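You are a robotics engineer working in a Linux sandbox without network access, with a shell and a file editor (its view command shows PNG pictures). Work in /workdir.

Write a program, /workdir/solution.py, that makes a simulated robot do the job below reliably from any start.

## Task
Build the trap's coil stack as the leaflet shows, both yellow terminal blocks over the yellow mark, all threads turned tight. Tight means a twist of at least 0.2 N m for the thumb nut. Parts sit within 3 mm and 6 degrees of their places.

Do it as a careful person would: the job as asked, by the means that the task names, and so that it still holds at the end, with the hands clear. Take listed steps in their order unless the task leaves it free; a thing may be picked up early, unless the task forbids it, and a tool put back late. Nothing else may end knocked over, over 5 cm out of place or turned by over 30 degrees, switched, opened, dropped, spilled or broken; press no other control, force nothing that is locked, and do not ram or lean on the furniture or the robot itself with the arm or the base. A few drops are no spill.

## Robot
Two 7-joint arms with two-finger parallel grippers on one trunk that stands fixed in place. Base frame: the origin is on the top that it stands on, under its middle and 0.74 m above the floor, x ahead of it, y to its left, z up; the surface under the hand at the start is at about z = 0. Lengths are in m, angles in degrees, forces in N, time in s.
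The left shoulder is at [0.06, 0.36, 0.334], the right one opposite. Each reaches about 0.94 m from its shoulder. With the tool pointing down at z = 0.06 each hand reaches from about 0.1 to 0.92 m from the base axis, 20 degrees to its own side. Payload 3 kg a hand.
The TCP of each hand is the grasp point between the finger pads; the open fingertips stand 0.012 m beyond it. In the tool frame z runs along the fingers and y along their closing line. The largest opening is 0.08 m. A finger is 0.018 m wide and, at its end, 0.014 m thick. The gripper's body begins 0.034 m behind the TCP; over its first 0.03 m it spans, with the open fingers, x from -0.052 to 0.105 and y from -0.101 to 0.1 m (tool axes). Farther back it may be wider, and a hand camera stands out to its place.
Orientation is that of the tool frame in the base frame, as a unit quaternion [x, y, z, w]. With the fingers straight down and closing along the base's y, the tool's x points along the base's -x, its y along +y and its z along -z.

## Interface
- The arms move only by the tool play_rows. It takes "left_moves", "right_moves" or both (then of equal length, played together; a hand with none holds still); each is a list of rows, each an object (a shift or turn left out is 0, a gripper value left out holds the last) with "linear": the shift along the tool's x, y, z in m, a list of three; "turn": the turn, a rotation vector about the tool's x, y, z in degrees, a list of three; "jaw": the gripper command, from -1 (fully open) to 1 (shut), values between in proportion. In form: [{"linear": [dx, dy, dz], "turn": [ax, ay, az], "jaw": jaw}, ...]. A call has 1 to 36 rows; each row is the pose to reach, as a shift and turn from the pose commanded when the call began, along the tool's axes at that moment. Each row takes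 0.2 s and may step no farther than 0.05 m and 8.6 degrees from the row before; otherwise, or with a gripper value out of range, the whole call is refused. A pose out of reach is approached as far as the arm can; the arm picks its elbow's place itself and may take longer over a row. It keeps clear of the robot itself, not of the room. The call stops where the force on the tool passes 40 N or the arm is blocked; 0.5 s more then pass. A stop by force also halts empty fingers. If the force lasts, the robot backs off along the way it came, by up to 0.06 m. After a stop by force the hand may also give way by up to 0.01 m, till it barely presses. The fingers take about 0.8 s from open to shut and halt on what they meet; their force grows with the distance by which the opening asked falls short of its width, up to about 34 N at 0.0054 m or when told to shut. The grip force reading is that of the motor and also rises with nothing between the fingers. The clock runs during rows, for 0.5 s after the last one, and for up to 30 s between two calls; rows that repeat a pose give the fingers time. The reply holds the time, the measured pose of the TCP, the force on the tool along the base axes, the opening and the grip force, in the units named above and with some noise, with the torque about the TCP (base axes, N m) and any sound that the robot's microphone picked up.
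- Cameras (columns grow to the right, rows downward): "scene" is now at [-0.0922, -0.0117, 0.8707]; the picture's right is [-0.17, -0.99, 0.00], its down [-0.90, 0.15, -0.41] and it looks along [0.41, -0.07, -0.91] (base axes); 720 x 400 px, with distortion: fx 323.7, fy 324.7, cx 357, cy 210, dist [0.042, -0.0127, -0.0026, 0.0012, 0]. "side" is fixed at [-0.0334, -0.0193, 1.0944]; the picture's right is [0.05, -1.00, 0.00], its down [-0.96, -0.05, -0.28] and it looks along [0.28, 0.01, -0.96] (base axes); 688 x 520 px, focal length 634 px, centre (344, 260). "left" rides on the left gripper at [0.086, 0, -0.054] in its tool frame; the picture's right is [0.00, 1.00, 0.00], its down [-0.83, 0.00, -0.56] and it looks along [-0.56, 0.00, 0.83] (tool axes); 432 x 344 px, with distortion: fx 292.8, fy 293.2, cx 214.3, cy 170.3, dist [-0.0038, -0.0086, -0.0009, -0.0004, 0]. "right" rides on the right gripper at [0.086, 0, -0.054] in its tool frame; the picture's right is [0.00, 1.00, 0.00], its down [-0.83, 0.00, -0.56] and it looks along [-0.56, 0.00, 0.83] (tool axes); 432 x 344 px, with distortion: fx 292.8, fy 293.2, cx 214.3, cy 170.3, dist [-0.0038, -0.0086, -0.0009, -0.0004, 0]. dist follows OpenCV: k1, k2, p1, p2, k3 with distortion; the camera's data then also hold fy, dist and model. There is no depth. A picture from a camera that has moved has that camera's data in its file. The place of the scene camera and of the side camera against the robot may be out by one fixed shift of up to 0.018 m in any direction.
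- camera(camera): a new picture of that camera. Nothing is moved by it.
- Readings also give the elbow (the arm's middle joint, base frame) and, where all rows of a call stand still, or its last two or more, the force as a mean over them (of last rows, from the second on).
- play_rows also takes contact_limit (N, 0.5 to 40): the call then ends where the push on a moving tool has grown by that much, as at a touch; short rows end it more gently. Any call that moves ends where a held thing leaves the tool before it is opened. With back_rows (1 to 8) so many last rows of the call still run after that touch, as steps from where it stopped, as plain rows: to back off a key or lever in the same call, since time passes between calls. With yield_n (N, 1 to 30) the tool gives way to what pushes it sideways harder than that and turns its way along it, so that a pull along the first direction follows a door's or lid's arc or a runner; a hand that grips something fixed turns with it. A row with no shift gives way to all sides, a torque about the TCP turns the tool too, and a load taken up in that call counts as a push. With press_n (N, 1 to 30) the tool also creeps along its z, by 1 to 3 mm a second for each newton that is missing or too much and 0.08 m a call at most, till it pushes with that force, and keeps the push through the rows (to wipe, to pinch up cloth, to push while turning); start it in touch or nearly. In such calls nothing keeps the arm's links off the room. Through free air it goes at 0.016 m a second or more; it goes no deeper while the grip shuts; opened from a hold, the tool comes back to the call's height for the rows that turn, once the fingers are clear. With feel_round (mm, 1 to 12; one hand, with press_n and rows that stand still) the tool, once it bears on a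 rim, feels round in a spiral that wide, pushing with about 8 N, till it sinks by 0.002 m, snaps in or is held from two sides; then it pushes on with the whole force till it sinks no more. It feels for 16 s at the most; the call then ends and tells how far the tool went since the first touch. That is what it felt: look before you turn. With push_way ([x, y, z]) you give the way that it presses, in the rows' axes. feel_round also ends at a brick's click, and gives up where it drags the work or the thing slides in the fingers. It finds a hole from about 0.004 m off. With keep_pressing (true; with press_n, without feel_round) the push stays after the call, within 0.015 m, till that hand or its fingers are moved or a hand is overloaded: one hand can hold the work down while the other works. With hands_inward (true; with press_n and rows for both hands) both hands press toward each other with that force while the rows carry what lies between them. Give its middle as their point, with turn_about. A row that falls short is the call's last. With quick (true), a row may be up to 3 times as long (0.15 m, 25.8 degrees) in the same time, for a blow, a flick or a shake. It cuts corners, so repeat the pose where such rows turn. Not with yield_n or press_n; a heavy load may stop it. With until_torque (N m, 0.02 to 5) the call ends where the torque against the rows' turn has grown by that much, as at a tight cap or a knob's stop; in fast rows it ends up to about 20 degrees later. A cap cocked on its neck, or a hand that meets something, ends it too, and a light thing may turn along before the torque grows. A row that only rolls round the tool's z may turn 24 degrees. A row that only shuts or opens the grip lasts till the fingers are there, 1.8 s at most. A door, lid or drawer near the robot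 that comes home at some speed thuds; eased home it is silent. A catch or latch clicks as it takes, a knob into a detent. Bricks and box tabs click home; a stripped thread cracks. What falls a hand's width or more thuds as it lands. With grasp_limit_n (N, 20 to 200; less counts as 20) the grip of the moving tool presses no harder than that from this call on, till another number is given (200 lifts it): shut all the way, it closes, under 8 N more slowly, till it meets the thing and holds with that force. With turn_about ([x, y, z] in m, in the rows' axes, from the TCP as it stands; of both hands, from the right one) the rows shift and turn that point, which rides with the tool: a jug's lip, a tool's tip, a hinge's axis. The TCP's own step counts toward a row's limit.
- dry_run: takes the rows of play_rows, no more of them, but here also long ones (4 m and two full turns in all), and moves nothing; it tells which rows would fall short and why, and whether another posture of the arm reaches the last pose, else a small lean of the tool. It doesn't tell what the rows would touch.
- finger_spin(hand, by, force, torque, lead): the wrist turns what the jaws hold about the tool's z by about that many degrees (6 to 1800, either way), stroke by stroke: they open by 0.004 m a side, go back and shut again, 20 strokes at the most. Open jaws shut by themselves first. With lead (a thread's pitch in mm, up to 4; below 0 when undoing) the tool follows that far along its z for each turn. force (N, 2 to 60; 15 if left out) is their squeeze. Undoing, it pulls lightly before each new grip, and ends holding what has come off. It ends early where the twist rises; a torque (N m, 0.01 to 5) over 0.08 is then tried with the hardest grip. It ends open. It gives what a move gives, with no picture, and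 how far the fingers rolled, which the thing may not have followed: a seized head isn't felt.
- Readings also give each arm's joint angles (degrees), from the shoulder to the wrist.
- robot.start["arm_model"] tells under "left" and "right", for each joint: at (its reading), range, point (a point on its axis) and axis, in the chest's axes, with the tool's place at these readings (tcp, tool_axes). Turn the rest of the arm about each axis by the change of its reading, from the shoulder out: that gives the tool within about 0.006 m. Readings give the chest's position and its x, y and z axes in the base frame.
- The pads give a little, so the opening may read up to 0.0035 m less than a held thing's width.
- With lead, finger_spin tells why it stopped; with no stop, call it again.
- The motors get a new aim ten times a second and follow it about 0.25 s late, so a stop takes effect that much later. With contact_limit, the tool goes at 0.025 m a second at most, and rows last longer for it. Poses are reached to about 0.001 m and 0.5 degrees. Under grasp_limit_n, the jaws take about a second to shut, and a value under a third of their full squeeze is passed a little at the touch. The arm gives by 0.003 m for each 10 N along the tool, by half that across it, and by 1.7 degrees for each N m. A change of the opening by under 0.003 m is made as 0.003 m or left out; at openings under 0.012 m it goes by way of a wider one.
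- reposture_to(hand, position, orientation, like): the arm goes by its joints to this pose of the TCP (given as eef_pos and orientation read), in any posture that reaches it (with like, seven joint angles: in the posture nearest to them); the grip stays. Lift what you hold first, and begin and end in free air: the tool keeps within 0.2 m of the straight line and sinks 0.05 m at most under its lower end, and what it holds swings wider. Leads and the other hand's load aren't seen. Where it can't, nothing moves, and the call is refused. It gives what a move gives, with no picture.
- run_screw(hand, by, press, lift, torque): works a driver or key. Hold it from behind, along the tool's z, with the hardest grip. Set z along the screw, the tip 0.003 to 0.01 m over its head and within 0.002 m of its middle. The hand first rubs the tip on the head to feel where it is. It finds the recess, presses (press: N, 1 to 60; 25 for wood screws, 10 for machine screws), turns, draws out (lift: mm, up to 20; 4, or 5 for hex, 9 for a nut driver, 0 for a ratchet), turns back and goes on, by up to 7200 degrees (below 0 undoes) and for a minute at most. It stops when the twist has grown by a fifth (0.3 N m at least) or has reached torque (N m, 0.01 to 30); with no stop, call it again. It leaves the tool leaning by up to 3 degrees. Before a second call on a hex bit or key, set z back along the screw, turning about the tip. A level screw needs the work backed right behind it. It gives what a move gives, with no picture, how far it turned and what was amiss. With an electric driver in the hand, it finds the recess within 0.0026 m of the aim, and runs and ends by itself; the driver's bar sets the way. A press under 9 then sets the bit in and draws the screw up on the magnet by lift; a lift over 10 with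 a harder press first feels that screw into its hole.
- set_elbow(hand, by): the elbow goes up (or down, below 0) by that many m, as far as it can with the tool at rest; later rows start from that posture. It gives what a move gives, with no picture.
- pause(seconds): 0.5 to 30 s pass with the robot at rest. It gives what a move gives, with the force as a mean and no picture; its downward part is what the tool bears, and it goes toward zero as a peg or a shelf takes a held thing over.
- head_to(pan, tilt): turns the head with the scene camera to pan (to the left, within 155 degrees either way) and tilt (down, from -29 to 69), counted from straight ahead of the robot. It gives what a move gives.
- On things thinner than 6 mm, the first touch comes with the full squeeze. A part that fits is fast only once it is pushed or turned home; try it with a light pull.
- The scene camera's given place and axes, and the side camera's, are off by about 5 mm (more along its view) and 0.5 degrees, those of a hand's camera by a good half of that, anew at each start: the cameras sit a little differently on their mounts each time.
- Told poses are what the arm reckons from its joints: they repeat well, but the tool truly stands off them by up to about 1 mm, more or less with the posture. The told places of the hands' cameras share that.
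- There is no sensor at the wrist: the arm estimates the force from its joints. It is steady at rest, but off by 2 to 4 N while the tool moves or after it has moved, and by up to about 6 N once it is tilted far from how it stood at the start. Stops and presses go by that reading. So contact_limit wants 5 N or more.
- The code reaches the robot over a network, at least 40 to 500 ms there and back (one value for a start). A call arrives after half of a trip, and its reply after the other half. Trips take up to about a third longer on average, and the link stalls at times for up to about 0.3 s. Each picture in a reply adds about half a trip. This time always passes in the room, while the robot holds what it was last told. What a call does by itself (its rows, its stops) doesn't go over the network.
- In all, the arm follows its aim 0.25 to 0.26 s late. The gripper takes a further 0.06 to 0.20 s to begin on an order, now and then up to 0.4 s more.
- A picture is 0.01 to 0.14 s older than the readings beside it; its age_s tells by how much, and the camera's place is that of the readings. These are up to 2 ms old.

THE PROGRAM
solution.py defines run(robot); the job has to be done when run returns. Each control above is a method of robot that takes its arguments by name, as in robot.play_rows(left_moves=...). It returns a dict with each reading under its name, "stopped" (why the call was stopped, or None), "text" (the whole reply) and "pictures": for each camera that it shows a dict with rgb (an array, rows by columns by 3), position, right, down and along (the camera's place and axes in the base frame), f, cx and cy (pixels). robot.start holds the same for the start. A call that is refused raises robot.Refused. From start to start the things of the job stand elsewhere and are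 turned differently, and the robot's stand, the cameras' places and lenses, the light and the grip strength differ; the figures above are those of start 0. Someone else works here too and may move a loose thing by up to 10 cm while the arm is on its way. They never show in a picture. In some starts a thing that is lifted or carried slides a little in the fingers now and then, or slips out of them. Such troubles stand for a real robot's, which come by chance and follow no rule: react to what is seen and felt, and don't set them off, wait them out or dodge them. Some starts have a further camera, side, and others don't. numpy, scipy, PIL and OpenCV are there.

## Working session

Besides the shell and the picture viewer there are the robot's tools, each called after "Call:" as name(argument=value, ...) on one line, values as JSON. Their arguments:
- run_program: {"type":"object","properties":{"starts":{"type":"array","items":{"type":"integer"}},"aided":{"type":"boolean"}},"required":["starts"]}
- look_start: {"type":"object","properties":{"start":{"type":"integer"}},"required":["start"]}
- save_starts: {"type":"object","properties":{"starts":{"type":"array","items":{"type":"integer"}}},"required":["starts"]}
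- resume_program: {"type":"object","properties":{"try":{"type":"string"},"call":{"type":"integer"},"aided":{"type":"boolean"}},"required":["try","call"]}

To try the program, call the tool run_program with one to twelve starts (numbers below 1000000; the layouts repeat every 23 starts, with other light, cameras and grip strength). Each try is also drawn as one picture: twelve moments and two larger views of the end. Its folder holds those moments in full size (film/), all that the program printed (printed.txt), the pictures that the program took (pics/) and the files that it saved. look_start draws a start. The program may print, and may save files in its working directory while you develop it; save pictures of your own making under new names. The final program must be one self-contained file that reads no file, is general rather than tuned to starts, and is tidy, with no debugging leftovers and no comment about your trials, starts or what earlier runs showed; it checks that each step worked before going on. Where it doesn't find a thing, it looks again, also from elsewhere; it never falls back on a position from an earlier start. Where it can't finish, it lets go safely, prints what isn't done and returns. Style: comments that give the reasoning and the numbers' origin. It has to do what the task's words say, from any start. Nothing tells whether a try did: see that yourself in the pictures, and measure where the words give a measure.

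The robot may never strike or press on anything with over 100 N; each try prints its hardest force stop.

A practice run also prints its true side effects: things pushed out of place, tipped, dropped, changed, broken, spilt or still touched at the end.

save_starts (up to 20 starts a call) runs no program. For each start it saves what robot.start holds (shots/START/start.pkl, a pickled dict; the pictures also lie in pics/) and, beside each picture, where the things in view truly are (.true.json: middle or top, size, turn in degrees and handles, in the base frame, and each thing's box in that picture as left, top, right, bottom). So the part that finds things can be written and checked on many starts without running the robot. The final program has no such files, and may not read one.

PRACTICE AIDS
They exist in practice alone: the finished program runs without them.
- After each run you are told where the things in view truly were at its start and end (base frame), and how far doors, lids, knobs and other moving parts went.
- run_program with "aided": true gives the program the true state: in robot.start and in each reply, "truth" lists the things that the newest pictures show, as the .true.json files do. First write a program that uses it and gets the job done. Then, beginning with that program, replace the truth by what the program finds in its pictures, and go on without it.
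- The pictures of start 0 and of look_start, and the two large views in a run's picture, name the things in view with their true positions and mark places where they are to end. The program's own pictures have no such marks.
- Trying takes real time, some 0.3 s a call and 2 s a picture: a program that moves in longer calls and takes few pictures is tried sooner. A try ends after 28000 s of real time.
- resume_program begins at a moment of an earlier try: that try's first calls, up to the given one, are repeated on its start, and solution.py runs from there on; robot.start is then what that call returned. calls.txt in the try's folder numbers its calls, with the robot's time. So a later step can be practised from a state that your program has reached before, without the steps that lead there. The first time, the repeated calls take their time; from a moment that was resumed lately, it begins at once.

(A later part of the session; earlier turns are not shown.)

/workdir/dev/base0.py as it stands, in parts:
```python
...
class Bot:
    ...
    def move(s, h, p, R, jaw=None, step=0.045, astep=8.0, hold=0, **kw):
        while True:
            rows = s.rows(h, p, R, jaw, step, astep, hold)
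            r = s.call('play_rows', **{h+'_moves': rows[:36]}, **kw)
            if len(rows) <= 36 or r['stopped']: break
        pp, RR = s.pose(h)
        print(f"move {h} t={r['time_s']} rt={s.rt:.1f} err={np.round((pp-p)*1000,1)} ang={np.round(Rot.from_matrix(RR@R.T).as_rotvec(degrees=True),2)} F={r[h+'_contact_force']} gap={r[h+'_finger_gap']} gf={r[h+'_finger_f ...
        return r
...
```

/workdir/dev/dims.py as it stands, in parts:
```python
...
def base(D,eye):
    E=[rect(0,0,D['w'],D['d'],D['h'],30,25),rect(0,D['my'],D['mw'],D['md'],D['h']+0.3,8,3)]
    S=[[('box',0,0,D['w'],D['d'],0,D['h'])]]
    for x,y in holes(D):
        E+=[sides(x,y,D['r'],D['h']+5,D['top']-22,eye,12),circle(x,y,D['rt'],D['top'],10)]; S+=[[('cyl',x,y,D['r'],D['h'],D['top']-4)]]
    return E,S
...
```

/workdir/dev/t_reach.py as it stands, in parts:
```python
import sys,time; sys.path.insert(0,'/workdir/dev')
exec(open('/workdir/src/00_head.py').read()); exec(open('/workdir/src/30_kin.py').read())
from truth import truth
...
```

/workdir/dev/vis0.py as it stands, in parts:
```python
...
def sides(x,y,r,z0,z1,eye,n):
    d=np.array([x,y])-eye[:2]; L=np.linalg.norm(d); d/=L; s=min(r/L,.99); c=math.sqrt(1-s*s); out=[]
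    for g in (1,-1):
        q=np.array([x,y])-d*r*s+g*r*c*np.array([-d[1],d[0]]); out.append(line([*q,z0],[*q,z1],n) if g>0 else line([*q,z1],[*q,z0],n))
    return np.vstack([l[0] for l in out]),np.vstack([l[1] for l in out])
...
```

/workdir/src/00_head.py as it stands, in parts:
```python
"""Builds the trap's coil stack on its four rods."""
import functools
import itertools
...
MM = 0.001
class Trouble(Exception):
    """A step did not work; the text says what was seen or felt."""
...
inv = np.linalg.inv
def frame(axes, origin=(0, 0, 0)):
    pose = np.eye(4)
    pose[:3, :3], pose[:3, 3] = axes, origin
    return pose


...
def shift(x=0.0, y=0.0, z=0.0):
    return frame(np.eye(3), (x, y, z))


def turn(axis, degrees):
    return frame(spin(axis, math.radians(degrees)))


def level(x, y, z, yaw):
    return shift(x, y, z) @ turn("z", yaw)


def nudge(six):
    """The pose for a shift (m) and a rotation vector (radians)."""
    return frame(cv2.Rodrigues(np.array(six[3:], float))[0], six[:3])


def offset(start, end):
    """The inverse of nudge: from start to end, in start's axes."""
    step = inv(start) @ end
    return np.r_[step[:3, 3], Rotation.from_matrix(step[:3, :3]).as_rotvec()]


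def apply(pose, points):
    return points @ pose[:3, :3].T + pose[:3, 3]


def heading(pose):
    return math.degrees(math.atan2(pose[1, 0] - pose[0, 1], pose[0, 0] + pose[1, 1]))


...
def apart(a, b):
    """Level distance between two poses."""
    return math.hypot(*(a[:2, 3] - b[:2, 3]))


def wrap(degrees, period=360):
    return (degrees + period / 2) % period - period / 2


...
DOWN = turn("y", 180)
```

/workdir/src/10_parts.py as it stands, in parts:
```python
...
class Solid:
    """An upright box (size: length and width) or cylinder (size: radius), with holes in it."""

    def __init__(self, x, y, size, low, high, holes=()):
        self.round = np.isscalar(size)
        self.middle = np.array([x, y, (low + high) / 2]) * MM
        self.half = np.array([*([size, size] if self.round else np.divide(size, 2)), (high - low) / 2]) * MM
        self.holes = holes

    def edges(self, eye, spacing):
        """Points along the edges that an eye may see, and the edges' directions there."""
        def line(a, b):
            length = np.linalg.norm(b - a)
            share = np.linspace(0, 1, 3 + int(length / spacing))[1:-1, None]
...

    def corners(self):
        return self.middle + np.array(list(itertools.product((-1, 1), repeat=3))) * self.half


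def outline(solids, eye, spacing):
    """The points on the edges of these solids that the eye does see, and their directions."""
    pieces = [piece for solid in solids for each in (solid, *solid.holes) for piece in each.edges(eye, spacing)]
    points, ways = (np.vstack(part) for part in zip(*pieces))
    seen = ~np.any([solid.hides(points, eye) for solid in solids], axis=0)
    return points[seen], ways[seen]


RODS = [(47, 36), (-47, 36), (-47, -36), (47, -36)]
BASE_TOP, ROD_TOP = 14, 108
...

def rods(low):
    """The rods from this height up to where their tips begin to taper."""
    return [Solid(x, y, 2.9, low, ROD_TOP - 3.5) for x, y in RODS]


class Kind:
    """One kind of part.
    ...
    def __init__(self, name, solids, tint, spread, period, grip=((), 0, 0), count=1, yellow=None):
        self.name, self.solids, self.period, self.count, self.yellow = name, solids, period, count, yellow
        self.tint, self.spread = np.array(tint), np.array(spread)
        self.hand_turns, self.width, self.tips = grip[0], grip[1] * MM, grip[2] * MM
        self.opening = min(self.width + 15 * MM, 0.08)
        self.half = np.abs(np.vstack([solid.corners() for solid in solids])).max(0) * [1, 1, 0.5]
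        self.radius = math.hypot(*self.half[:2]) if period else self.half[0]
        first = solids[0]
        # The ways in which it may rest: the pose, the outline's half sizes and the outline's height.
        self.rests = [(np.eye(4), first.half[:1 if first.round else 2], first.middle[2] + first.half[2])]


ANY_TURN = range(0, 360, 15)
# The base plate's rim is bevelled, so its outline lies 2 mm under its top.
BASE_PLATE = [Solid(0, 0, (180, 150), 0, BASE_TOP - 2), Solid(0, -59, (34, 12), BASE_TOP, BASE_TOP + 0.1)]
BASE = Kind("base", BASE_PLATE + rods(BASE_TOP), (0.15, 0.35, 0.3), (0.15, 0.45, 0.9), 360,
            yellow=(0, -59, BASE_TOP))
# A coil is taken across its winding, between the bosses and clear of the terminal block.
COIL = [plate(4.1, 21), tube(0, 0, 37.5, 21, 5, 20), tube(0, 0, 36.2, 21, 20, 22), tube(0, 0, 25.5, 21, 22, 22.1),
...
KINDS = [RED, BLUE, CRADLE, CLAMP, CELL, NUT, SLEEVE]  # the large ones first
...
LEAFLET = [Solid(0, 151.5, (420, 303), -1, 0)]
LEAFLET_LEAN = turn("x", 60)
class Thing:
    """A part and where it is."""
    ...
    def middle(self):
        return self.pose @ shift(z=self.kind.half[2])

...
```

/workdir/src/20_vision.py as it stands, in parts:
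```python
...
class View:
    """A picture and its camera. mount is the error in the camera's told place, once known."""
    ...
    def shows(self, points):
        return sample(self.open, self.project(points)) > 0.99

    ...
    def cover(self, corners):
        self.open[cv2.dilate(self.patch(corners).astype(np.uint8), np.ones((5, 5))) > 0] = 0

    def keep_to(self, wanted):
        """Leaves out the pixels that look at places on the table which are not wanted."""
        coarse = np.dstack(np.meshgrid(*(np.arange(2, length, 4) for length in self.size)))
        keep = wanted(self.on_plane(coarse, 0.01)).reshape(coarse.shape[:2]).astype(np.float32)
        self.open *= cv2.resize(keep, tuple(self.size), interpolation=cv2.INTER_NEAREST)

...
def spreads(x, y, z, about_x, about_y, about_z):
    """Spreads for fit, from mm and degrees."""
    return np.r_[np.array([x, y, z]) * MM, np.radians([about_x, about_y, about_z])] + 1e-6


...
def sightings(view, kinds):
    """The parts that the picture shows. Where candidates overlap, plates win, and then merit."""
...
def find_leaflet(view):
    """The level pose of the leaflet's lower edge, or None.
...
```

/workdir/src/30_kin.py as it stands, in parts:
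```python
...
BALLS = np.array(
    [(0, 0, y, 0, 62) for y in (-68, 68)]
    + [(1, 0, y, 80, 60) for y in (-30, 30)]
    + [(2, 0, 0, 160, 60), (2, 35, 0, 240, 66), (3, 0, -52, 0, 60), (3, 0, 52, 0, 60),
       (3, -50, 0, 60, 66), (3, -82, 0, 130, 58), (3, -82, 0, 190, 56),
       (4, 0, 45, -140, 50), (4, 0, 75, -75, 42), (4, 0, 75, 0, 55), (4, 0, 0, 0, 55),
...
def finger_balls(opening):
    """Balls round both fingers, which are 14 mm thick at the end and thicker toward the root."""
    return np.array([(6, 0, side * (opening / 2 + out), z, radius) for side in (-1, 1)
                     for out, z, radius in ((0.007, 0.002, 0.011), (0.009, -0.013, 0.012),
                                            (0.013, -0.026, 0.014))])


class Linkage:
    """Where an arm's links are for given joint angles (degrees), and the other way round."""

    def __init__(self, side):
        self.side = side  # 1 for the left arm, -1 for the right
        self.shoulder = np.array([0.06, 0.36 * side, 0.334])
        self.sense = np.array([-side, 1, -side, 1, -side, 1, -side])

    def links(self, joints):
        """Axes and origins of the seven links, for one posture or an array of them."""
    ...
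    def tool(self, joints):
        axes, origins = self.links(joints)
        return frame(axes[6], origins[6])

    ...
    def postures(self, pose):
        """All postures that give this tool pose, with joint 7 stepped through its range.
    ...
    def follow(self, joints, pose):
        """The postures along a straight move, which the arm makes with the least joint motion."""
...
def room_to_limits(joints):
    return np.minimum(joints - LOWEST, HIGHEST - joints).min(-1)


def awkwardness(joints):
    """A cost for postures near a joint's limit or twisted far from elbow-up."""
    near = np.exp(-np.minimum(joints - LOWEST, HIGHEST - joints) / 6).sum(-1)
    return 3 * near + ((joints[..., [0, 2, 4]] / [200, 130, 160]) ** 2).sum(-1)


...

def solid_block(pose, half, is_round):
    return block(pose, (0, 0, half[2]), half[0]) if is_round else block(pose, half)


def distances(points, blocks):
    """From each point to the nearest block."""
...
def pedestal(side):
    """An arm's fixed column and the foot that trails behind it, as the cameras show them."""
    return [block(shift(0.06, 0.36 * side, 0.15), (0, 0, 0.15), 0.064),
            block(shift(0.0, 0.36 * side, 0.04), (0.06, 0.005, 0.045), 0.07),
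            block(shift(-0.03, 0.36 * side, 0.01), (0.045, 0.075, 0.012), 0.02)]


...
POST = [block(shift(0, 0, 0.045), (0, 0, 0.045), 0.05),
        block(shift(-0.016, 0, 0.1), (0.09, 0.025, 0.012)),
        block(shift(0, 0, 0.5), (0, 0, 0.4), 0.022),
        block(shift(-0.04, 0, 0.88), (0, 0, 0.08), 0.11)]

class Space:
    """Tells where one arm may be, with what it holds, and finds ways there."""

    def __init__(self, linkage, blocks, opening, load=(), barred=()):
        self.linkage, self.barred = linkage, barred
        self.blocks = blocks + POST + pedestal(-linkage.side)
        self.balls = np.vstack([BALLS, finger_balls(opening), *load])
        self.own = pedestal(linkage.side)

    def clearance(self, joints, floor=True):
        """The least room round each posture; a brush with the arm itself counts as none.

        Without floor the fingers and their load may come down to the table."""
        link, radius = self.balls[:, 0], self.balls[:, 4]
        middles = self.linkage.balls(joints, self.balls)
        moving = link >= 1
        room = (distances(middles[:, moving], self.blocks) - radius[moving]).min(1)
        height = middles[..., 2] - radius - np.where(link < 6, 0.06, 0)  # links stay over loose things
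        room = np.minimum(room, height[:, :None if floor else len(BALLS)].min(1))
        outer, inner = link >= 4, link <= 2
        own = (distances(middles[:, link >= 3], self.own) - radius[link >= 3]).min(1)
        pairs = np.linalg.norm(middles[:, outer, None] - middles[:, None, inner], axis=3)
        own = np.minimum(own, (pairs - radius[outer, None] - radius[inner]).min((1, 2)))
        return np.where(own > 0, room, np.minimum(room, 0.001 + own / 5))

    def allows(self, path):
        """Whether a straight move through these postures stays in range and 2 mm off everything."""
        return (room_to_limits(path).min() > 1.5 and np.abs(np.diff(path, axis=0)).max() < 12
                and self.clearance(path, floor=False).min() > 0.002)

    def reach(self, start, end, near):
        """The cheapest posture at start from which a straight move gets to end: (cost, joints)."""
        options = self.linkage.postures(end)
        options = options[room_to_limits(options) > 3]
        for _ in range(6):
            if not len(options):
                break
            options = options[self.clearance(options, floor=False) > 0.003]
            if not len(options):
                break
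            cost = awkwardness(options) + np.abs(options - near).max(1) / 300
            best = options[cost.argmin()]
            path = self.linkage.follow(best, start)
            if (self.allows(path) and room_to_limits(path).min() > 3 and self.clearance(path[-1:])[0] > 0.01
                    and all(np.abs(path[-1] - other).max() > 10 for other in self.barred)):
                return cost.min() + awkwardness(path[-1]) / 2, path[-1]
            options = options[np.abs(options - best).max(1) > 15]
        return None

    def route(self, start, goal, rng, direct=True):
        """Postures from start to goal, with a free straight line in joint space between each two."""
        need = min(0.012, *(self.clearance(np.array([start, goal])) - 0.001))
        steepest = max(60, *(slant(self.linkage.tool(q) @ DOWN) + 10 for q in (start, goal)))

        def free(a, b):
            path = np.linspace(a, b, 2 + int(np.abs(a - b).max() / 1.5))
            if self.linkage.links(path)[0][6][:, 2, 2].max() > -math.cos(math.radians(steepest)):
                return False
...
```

```bash
cd /workdir; python - <<'E'
p='src/10_parts.py'; s=open(p).read()
s=s.replace('''    """An upright box (size: length and width) or cylinder (size: radius), with holes in it."""

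    def __init__(self, x, y, size, low, high, holes=()):
''','''    """An upright box (size: length and width) or cylinder (size: radius), with holes in it."""

    def __init__(self, x, y, size, low, high, holes=()):
        self.edged = True
''')
s=s.replace('''    def corners(self):
''','''    def screen(self, place):
        """A copy at a place that only hides things, 1 mm larger since parts have that much play."""
        other = copy.copy(self)
        other.middle, other.half, other.holes, other.edged = apply(place, self.middle), self.half + MM, (), False
        return other

    def corners(self):
''')
s=s.replace("    pieces = [piece for solid in solids for each in (solid, *solid.holes) for piece in each.edges(eye, spacing)]\n","    pieces = [piece for solid in solids if solid.edged\n              for each in (solid, *solid.holes) for piece in each.edges(eye, spacing)]\n")
s=s.replace('''def rods(low):
    """The rods from this height up to where their tips begin to taper."""
    return [Solid(x, y, 2.9, low, ROD_TOP - 3.5) for x, y in RODS]


''','')
s=s.replace('''# The base plate's rim is bevelled, so its outline lies 2 mm under its top.
BASE_PLATE = [Solid(0, 0, (180, 150), 0, BASE_TOP - 2), Solid(0, -59, (34, 12), BASE_TOP, BASE_TOP + 0.1)]
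BASE = Kind("base", BASE_PLATE + rods(BASE_TOP), (0.15, 0.35, 0.3), (0.15, 0.45, 0.9), 360,
            yellow=(0, -59, BASE_TOP))
''','''# The base plate's rim is bevelled, so its outline lies 2 mm under its top; the rods' tips taper.
BASE = Kind("base", [Solid(0, 0, (180, 150), 0, BASE_TOP - 2), Solid(0, -59, (34, 12), BASE_TOP, BASE_TOP + 0.1),
                     *(Solid(x, y, 2.9, BASE_TOP, ROD_TOP - 3.5) for x, y in RODS)],
            (0.15, 0.35, 0.3), (0.15, 0.45, 0.9), 360, yellow=(0, -59, BASE_TOP))
''')
s=s.replace('''        self.half = np.abs(np.vstack([solid.corners() for solid in solids])).max(0) * [1, 1, 0.5]
''','''        self.corners = np.vstack([solid.corners() for solid in solids])
        self.half = np.abs(self.corners).max(0) * [1, 1, 0.5]
''')
s+='''
    def block(self):
        return block(self.middle(), (0, 0, self.kind.half[2]), self.kind.half[0]) if not self.kind.period else block(
            self.middle(), self.kind.half)
'''
s=s[:s.index("\n    def block(self):")]
open(p,'w').write(s)
p='src/00_head.py'; s=open(p).read(); s=s.replace("import functools","import copy\nimport functools"); open(p,'w').write(s)
p='src/30_kin.py'; s=open(p).read()
s=s.replace('''def solid_block(pose, half, is_round):
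    return block(pose, (0, 0, half[2]), half[0]) if is_round else block(pose, half)
''','''def blocks_of(thing):
    """A block for each piece of a part that is worth one."""
    return [block(thing.pose @ shift(*solid.middle), solid.half * [1 - solid.round, 1 - solid.round, 1],
                  solid.half[0] * solid.round) for solid in thing.kind.solids if solid.half[2] > 2 * MM]
''')
s=s.replace('''class Linkage:
''','''def load_balls(held):
    """Balls round a part whose pose is given in the tool's frame."""
    half = held.kind.half
    steps = [np.linspace(-a, a, 2 * int(a / 0.028) + 3)[1:-1:2] if a < 0.015 else np.linspace(0.012 - a, a - 0.012, 4)
             for a in half[:2]]
    middles = apply(held.middle(), np.array(list(itertools.product(*steps, [0]))))
    return np.c_[np.full(len(middles), 6), middles, np.full(len(middles), 0.016)]


class Linkage:
''')
s=s.replace('''    steps = [np.linspace(-a, a, 2 * int(a / 0.028) + 3)[1:-1:2] if a < 0.015 else np.linspace(0.012 - a, a - 0.012, 4)
             for a in half[:2]]
''','''    steps = [np.linspace(0.012 - a, a - 0.012, 4) if a > 0.015 else [0] for a in half[:2]]
''').replace("    half = held.kind.half\n    steps = [np.linspace(0.012 - a, a - 0.012, 4) if a > 0.015 else [0] for a in half[:2]]","    steps = [np.linspace(0.012 - a, a - 0.012, 4) if a > 0.015 else [0] for a in held.kind.half[:2]]")
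a=s.index('class Space:'); b=s.index('    def allows(')
s=s[:a]+'''class Space:
    """Tells where one arm may be, with what it holds, and finds ways there."""

    def __init__(self, linkage, blocks, opening, held=None):
        self.linkage, self.own = linkage, pedestal(linkage.side)
        self.blocks = blocks + POST + pedestal(-linkage.side)
        self.hand = np.vstack([BALLS, finger_balls(opening)])
        self.laden = np.vstack([self.hand, load_balls(held)]) if held else self.hand

    def clearance(self, joints, at_work=False):
        """The least room round each posture; a brush with the arm itself counts as none.

        In case something has been overlooked, the links stay 60 mm over the table and the hand
        30 mm. At work the fingers may come down to it, and their load is meant to touch."""
        balls = self.hand if at_work else self.laden
        link, radius = balls[:, 0], balls[:, 4]
        middles = self.linkage.balls(joints, balls)
        moving = link >= 1
        room = (distances(middles[:, moving], self.blocks) - radius[moving]).min(1)
        height = middles[..., 2] - radius - np.where(link < 6, 0.06, 0 if at_work else 0.03)
        room = np.minimum(room, height[:, :len(BALLS) if at_work else None].min(1))
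        outer, inner = link >= 4, link <= 2
        own = (distances(middles[:, link >= 3], self.own) - radius[link >= 3]).min(1)
        pairs = np.linalg.norm(middles[:, outer, None] - middles[:, None, inner], axis=3)
        own = np.minimum(own, (pairs - radius[outer, None] - radius[inner]).min((1, 2)))
        return np.where(own > 0, room, np.minimum(room, 0.001 + own / 5))

'''+s[b:]
s=s.replace("self.clearance(path, floor=False)","self.clearance(path, True)")
a=s.index('    def reach('); b=s.index('    def route(')
s=s[:a]+'''    def reach(self, start, end, near):
        """The cheapest posture at start from which a straight move gets to end: (cost, joints)."""
        options = self.linkage.postures(end)
        options = options[room_to_limits(options) > 3]
        if len(options):
            options = options[self.clearance(options, True) > 0.003]
        for _ in range(6):
            if not len(options):
                break
            cost = awkwardness(options) + np.abs(options - near).max(1) / 300
            best = options[cost.argmin()]
            path = self.linkage.follow(best, start)
            if self.allows(path) and room_to_limits(path).min() > 3 and self.clearance(path[-1:])[0] > 0.01:
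                return cost.min() + awkwardness(path[-1]) / 2, path[-1]
            options = options[np.abs(options - best).max(1) > 15]
        return None

'''+s[b:]
open(p,'w').write(s)
E
cat > src/40_arm.py <<'E'


# ---------------------------------------------------------------- moving one arm

PARKED = np.array([0, -35, 0, 105, 0, 110, -45.0])  # high on its own side, out of the head's view


class Arm:
    """One arm with its gripper and camera. readings is shared by both and kept up to date."""

    def __init__(self, robot, readings, name):
        self.robot, self.readings, self.name = robot, readings, name
        self.linkage = Linkage(1 if name == "left" else -1)
        self.parked = PARKED * self.linkage.sense
        self.aim = self.pose()  # the commanded pose, from which rows count
        self.opening = 0.08
        self.held = None  # a Thing, with its pose in the tool's frame
        self.mount = np.eye(4)
        self.camera = inv(self.aim) @ View(robot.start["pictures"][name]).pose

    def call(self, control, **arguments):
        reply = getattr(self.robot, control)(**arguments)
        self.readings.update(reply)
        return reply

    def read(self, what):
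        return self.readings[f"{self.name}_{what}"]

    def pose(self):
        return frame(Rotation.from_quat(self.read("orientation")).as_matrix(), self.read("eef_pos"))

    def joints(self):
        return np.array(self.read("joint angles"))

    def grips(self, kind):
        """Whether the jaws stand at this kind's width. Pads give, and round parts sink into their grooves."""
        return abs(self.read("finger_gap") - kind.width) < 2.5 * MM and self.read("finger_force") > 8

    def arrive(self, goal, stopped, slack):
        """Notes where a move ended. A row that falls short is not told, so the pose is checked too."""
        error = offset(goal, self.pose())
        astray = np.linalg.norm(error[:3]) > slack or np.linalg.norm(error[3:]) > math.radians(3)
        self.aim = self.pose() if stopped or astray else goal
        if self.held and ("left the tool" in (stopped or "") or self.read("finger_gap") < self.held.kind.width - 5 * MM):
            name, self.held = self.held.kind.name, None
            raise Trouble(f"the {name} slipped out of the fingers")
        if astray and not stopped:
            raise Trouble(f"the {self.name} arm fell short of its aim")

    def slide(self, goal, step=0.025, **options):
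        """A straight move. Gives why it was stopped early, if it was."""
        way = offset(self.aim, goal)
        count = max(1, min(36, math.ceil(max(np.linalg.norm(way[:3]) / step, np.linalg.norm(way[3:]) / 0.1))))
        rows = [{"linear": (way[:3] * k / count).tolist(), "turn": np.degrees(way[3:] * k / count).tolist()}
                for k in range(1, count + 1)]
        stopped = self.call("play_rows", **{f"{self.name}_moves": rows}, **options)["stopped"]
        self.arrive(goal, stopped, 4 * MM)
        return stopped

    def feel(self, goal, newtons=7):
        """A slow straight move that ends at a touch. Under 6 N the force's own error would stop it."""
        return self.slide(goal, 0.005, contact_limit=newtons)

    def set_jaws(self, opening, **options):
        self.call("play_rows", **{f"{self.name}_moves": [{"jaw": 1 - opening / 0.04}]}, **options)
        self.opening = max(opening, self.read("finger_gap"))

    def swing(self, joints):
        """A move that is straight in the joints, cut up so that reposture_to's bounds are kept."""
        start = self.joints()
        track = self.linkage.links(np.linspace(start, joints, 21))[1][6]
        if (np.linalg.norm(track - np.linspace(track[0], track[-1], 21), axis=1).max() > 0.15
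                or track[:, 2].min() < track[[0, -1], 2].min() - 0.035):
            self.swing((start + joints) / 2)
            self.swing(joints)
            return
        goal = self.linkage.tool(joints)
        try:
            stopped = self.call("reposture_to", hand=self.name, position=goal[:3, 3].tolist(), like=joints.tolist(),
                                orientation=Rotation.from_matrix(goal[:3, :3]).as_quat().tolist())["stopped"]
        except self.robot.Refused as refusal:
            raise Trouble(f"a move of the {self.name} arm was refused: {refusal}") from refusal
        self.arrive(goal, stopped, 4 * MM)
        if stopped:
            raise Trouble(f"the {self.name} arm was stopped on its way: {stopped}")

    def view(self):
        """A picture from the hand's camera, without the fingers."""
        view = View(self.call("camera", camera=self.name)["pictures"][self.name], self.mount)
        inner = self.read("finger_gap") / 2
        for side in (-1, 1):
            view.cover(apply(self.pose(), np.array(
                [(x, side * (inner + y), z) for x in (-0.0105, 0.0105)
                 for y, z in ((0, 0.012), (0.014, 0.012), (0, -0.034), (0.028, -0.034))])))
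        return view

    def blocks(self):
        """This arm as an obstacle for the other."""
        balls = BALLS[[4, 7, 10, 13, 16, 19, 24, 27, 32]]
        middles = self.linkage.balls(self.joints()[None], balls)[0]
        return [block(shift(*middle), (0, 0, radius), radius) for middle, radius in zip(middles, balls[:, 4] + 0.04)]
E
cat > src/50_bench.py <<'E'


# ---------------------------------------------------------------- knowing what is where

def raised(pose, height):
    return shift(z=height) @ pose


class Bench:
    """What is known of the table, and the moves that serve to find it out."""

    def __init__(self, robot):
        readings = dict(robot.start)
        self.arms = [Arm(robot, readings, name) for name in ("left", "right")]
        self.active = None  # one arm works at a time
        self.base = self.leaflet = None
        self.head_error = np.zeros(3)  # the shift that sets the head's camera right
        self.loose, self.built = [], []
        self.rng = np.random.default_rng(0)

    def fixtures(self):
        """Blocks for the leaflet, the wall behind it, the base and what is built on it."""
        if self.base is None:  # until they have been seen: anything ahead may be as high as the leaflet
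            return [block(shift(0.9, 0, 0), (0.65, 1.0, 0.255))]
        board = LEAFLET[0]
        # The rods count as thin: the gripper is narrower where it passes them than its balls are.
        return ([block(self.leaflet @ LEAFLET_LEAN @ shift(*board.middle), board.half + 0.008),
                 block(self.leaflet @ shift(0, 0.17, 0), (0.215, 0.03, 0.265)),
                 block(self.leaflet @ shift(0, 0.72, 0), (2.0, 0.5, 2.0)),
                 block(self.base, (0.09, 0.075, BASE_TOP * MM))]
                + [block(self.base @ shift(x * MM, y * MM), (0, 0, ROD_TOP * MM), 1 * MM) for x, y in RODS]
                + [each for part in self.built for each in blocks_of(Thing(part.kind, self.base @ part.pose))])

    def space(self, arm, opening=None, held=None, without=None):
        other = next(each for each in self.arms if each is not arm)
        blocks = self.fixtures() + other.blocks(other.joints() if self.active in (None, arm) else other.parked)
        blocks += [each for thing in self.loose if thing is not without for each in blocks_of(thing)[:2]]
        return Space(arm.linkage, blocks, opening or arm.opening, held)

    def travel(self, arm, joints):
        """Takes an arm to a posture, by another way if the robot refuses the first."""
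        if self.active not in (None, arm):
            self.park(self.active)
        self.active = arm
        for attempt in range(4):
            path = self.space(arm, held=arm.held).route(arm.joints(), joints, self.rng, direct=attempt == 0)
            if path is None:
                break
            if all(arm.swing(posture) for posture in path[1:]):
                return
        raise Trouble(f"no way was found for the {arm.name} arm")

    def park(self, arm):
        if np.abs(arm.joints() - arm.parked).max() > 5:
            self.travel(arm, arm.parked)
        self.active = None

    def viewpoints(self, arm, spot, distance):
        """Postures that give the arm's camera a clear view of a spot: (cost, joints, heading), best first."""
        space = self.space(arm)
        sight = arm.camera[:3, :3] @ [0, -0.12, 1]  # above the picture's middle, clear of the fingers
        found = []
        for tilt, yaw in itertools.product((0, 25), range(0, 360, 30)):
            pose = turn("z", yaw) @ DOWN @ turn("y", tilt)
            eye = spot - pose[:3, :3] @ sight * distance
            pose[:3, 3] = eye - pose[:3, :3] @ arm.camera[:3, 3]
            line = np.linspace(spot, eye, 12)[4:]
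            if distances(line, POST + pedestal(1) + pedestal(-1) + self.fixtures()[:1]).min() > 0.025:
                option = space.reach(pose, pose, arm.joints())
                if option:
                    found.append((option[0] + tilt / 100 + 0.5 * (arm is not self.active), option[1], yaw))
        return sorted(found, key=lambda each: each[0])

    def note(self, view, kinds):
        """Brings the list of loose parts up to date from a picture. Gives those that it shows."""
        board = apply(self.leaflet @ LEAFLET_LEAN, LEAFLET[0].corners())
        for corners in (board, apply(self.base, BASE.corners)):
            view.cover(corners)
        # The mat is 1.4 m wide, and ends about under the leaflet's back.
        view.keep_to(lambda places: (np.abs(apply(inv(self.leaflet), places)[:, :2] - [0, -0.25]) < [0.7, 0.43]).all(1))
        seen = sightings(view, kinds) if view.open.any() else []
        for kind in kinds:
            new = [thing for thing in seen if thing.kind is kind]
            old = [thing for thing in self.loose if thing.kind is kind
                   and all(apart(thing.middle(), each.middle()) > 0.035 for each in new)]
            old.sort(key=lambda thing: view.shows(thing.middle()[None, :3, 3])[0])  # missed here: doubtful
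            left = kind.count - sum(part.kind is kind for part in self.built)
            self.loose = [thing for thing in self.loose if thing.kind is not kind] + (new + old)[:left + 1]
        return seen

    def wanted(self):
        return [kind for kind in KINDS if sum(part.kind is kind for part in self.built) < kind.count]

    def head_view(self):
        view = View(self.arms[0].call("camera", camera="scene")["pictures"]["scene"])
        view.pose[:3, 3] += self.head_error
        return view

    def survey(self):
        """Finds the leaflet, the base and the parts, and sets the cameras right against the base."""
        for arm in self.arms:
            self.park(arm)
        for pan in (None, 0, 25, -25):
            if pan is not None:
                self.arms[0].call("head_to", pan=pan, tilt=64)
            view = self.head_view()
            leaflet, bases = find_leaflet(view), sightings(view, [BASE])
            if leaflet is not None and bases:
                break
        else:
            raise Trouble("the base and the leaflet were not found")
        self.leaflet, self.base = leaflet, bases[0].pose
        for arm in self.arms:
            self.calibrate(arm)
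        self.head_error = self.base[:3, 3] - bases[0].pose[:3, 3]
        self.leaflet = shift(*self.head_error) @ leaflet
        view.pose[:3, 3] += self.head_error
        self.note(view, KINDS)

    def calibrate(self, arm):
        """Finds how a hand's camera truly sits, from views of the bare base from three sides.

        An error in the camera's place turns with the hand, while the base stays put."""
        views, poses, headings = [], [], []
        for distance in (0.32, 0.25, 0.28, 0.3, 0.34, 0.27):
            options = self.viewpoints(arm, self.base[:3, 3] + [0, 0, 0.03], distance)
            if not options:
                continue
            _, joints, yaw = min(options, key=lambda each: each[0] + sum(
                3 * math.exp(-(wrap(each[2] - other) / 70) ** 2) for other in headings))
            self.travel(arm, joints)
            view = arm.view()
            headings.append(yaw)
            found = [thing.pose for thing in sightings(view, [BASE]) if apart(thing.pose, self.base) < 0.12]
            if not found:
                continue
            views, poses = views + [view], poses + found[:1]
            if len(views) < 3:
                continue
            guess = level(*np.mean(poses, 0)[:2, 3], 0, heading(np.mean(poses, 0)))
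            numbers, share = fit(views, BASE.solids, lambda n, each: inv(each.told @ nudge(n[:6])) @ guess @ nudge(n[6:]),
                                 np.r_[spreads(3, 3, 3, 0.4, 0.4, 0.4), spreads(5, 5, 0, 0, 0, 1)], 8)
            if share > 0.55:
                arm.mount, arm.base = nudge(numbers[:6]), guess @ nudge(numbers[6:])
                self.base = arm.base
                return
        raise Trouble(f"the {arm.name} hand's camera did not make out the base")

    def look_at(self, spot, distance=0.3, choice=0):
        """Looks at a spot on the table with whichever hand does it best; choice picks another side."""
        options = [(*option, arm) for arm in self.arms for option in self.viewpoints(arm, spot, distance)]
        if options:
            best = min(options, key=lambda each: each[0])
            _, joints, _, arm = min(options, key=lambda each: each[0] + abs(wrap(each[2] - best[2] - 110 * choice)) / 60)
            self.travel(arm, joints)
            self.note(arm.view(), self.wanted())

    def search_for(self, kind, near):
        """Looks until a part of this kind is seen: near its last place, by the head, then all over."""
        def known():
            return any(thing.kind is kind for thing in self.loose)

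        spots = [apply(self.leaflet, np.array([x, y, 0])) for x in np.linspace(-0.56, 0.56, 5) for y in (0, -0.22, -0.44)]
        for choice in range(3):
            if near is not None and not known():
                self.look_at(np.array([*near[:2], 0]), 0.3, choice)
            if not known():
                for arm in self.arms:
                    self.park(arm)
                self.note(self.head_view(), self.wanted())
            todo = list(spots)
            while todo and not known():
                here = (self.active or self.arms[0]).pose()[:3, 3]
                self.look_at(todo.pop(np.linalg.norm(todo - here, axis=1).argmin()), 0.36, choice)
            if known():
                return
        raise Trouble(f"no {kind.name} was found")
E
python - <<'E'
p='/workdir/src/40_arm.py'; s=open(p).read()
s=s.replace('''            self.swing((start + joints) / 2)
            self.swing(joints)
            return
''','''            return self.swing((start + joints) / 2) and self.swing(joints)
''')
s=s.replace('''        except self.robot.Refused as refusal:
            raise Trouble(f"a move of the {self.name} arm was refused: {refusal}") from refusal
''','''        except self.robot.Refused:
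            return False
''')
s=s.replace('''on its way: {stopped}")
''','''on its way: {stopped}")
        return True
''')
s=s.replace('''        """A move that is straight in the joints, cut up so that reposture_to's bounds are kept."""''','''        """A move that is straight in the joints, cut up to keep reposture_to's bounds. False if refused."""''')
s=s.replace('''    def blocks(self):
        """This arm as an obstacle for the other."""''','''    def blocks(self, joints):
        """This arm in a posture, as an obstacle for the other."""''').replace("self.linkage.balls(self.joints()[None], balls)","self.linkage.balls(joints[None], balls)")
s=s.replace("        self.mount = np.eye(4)\n","        self.mount = np.eye(4)\n        self.base = None  # the base's pose as this arm's joints and camera have it\n")
open(p,'w').write(s)
E
```

```text
(no output)
```

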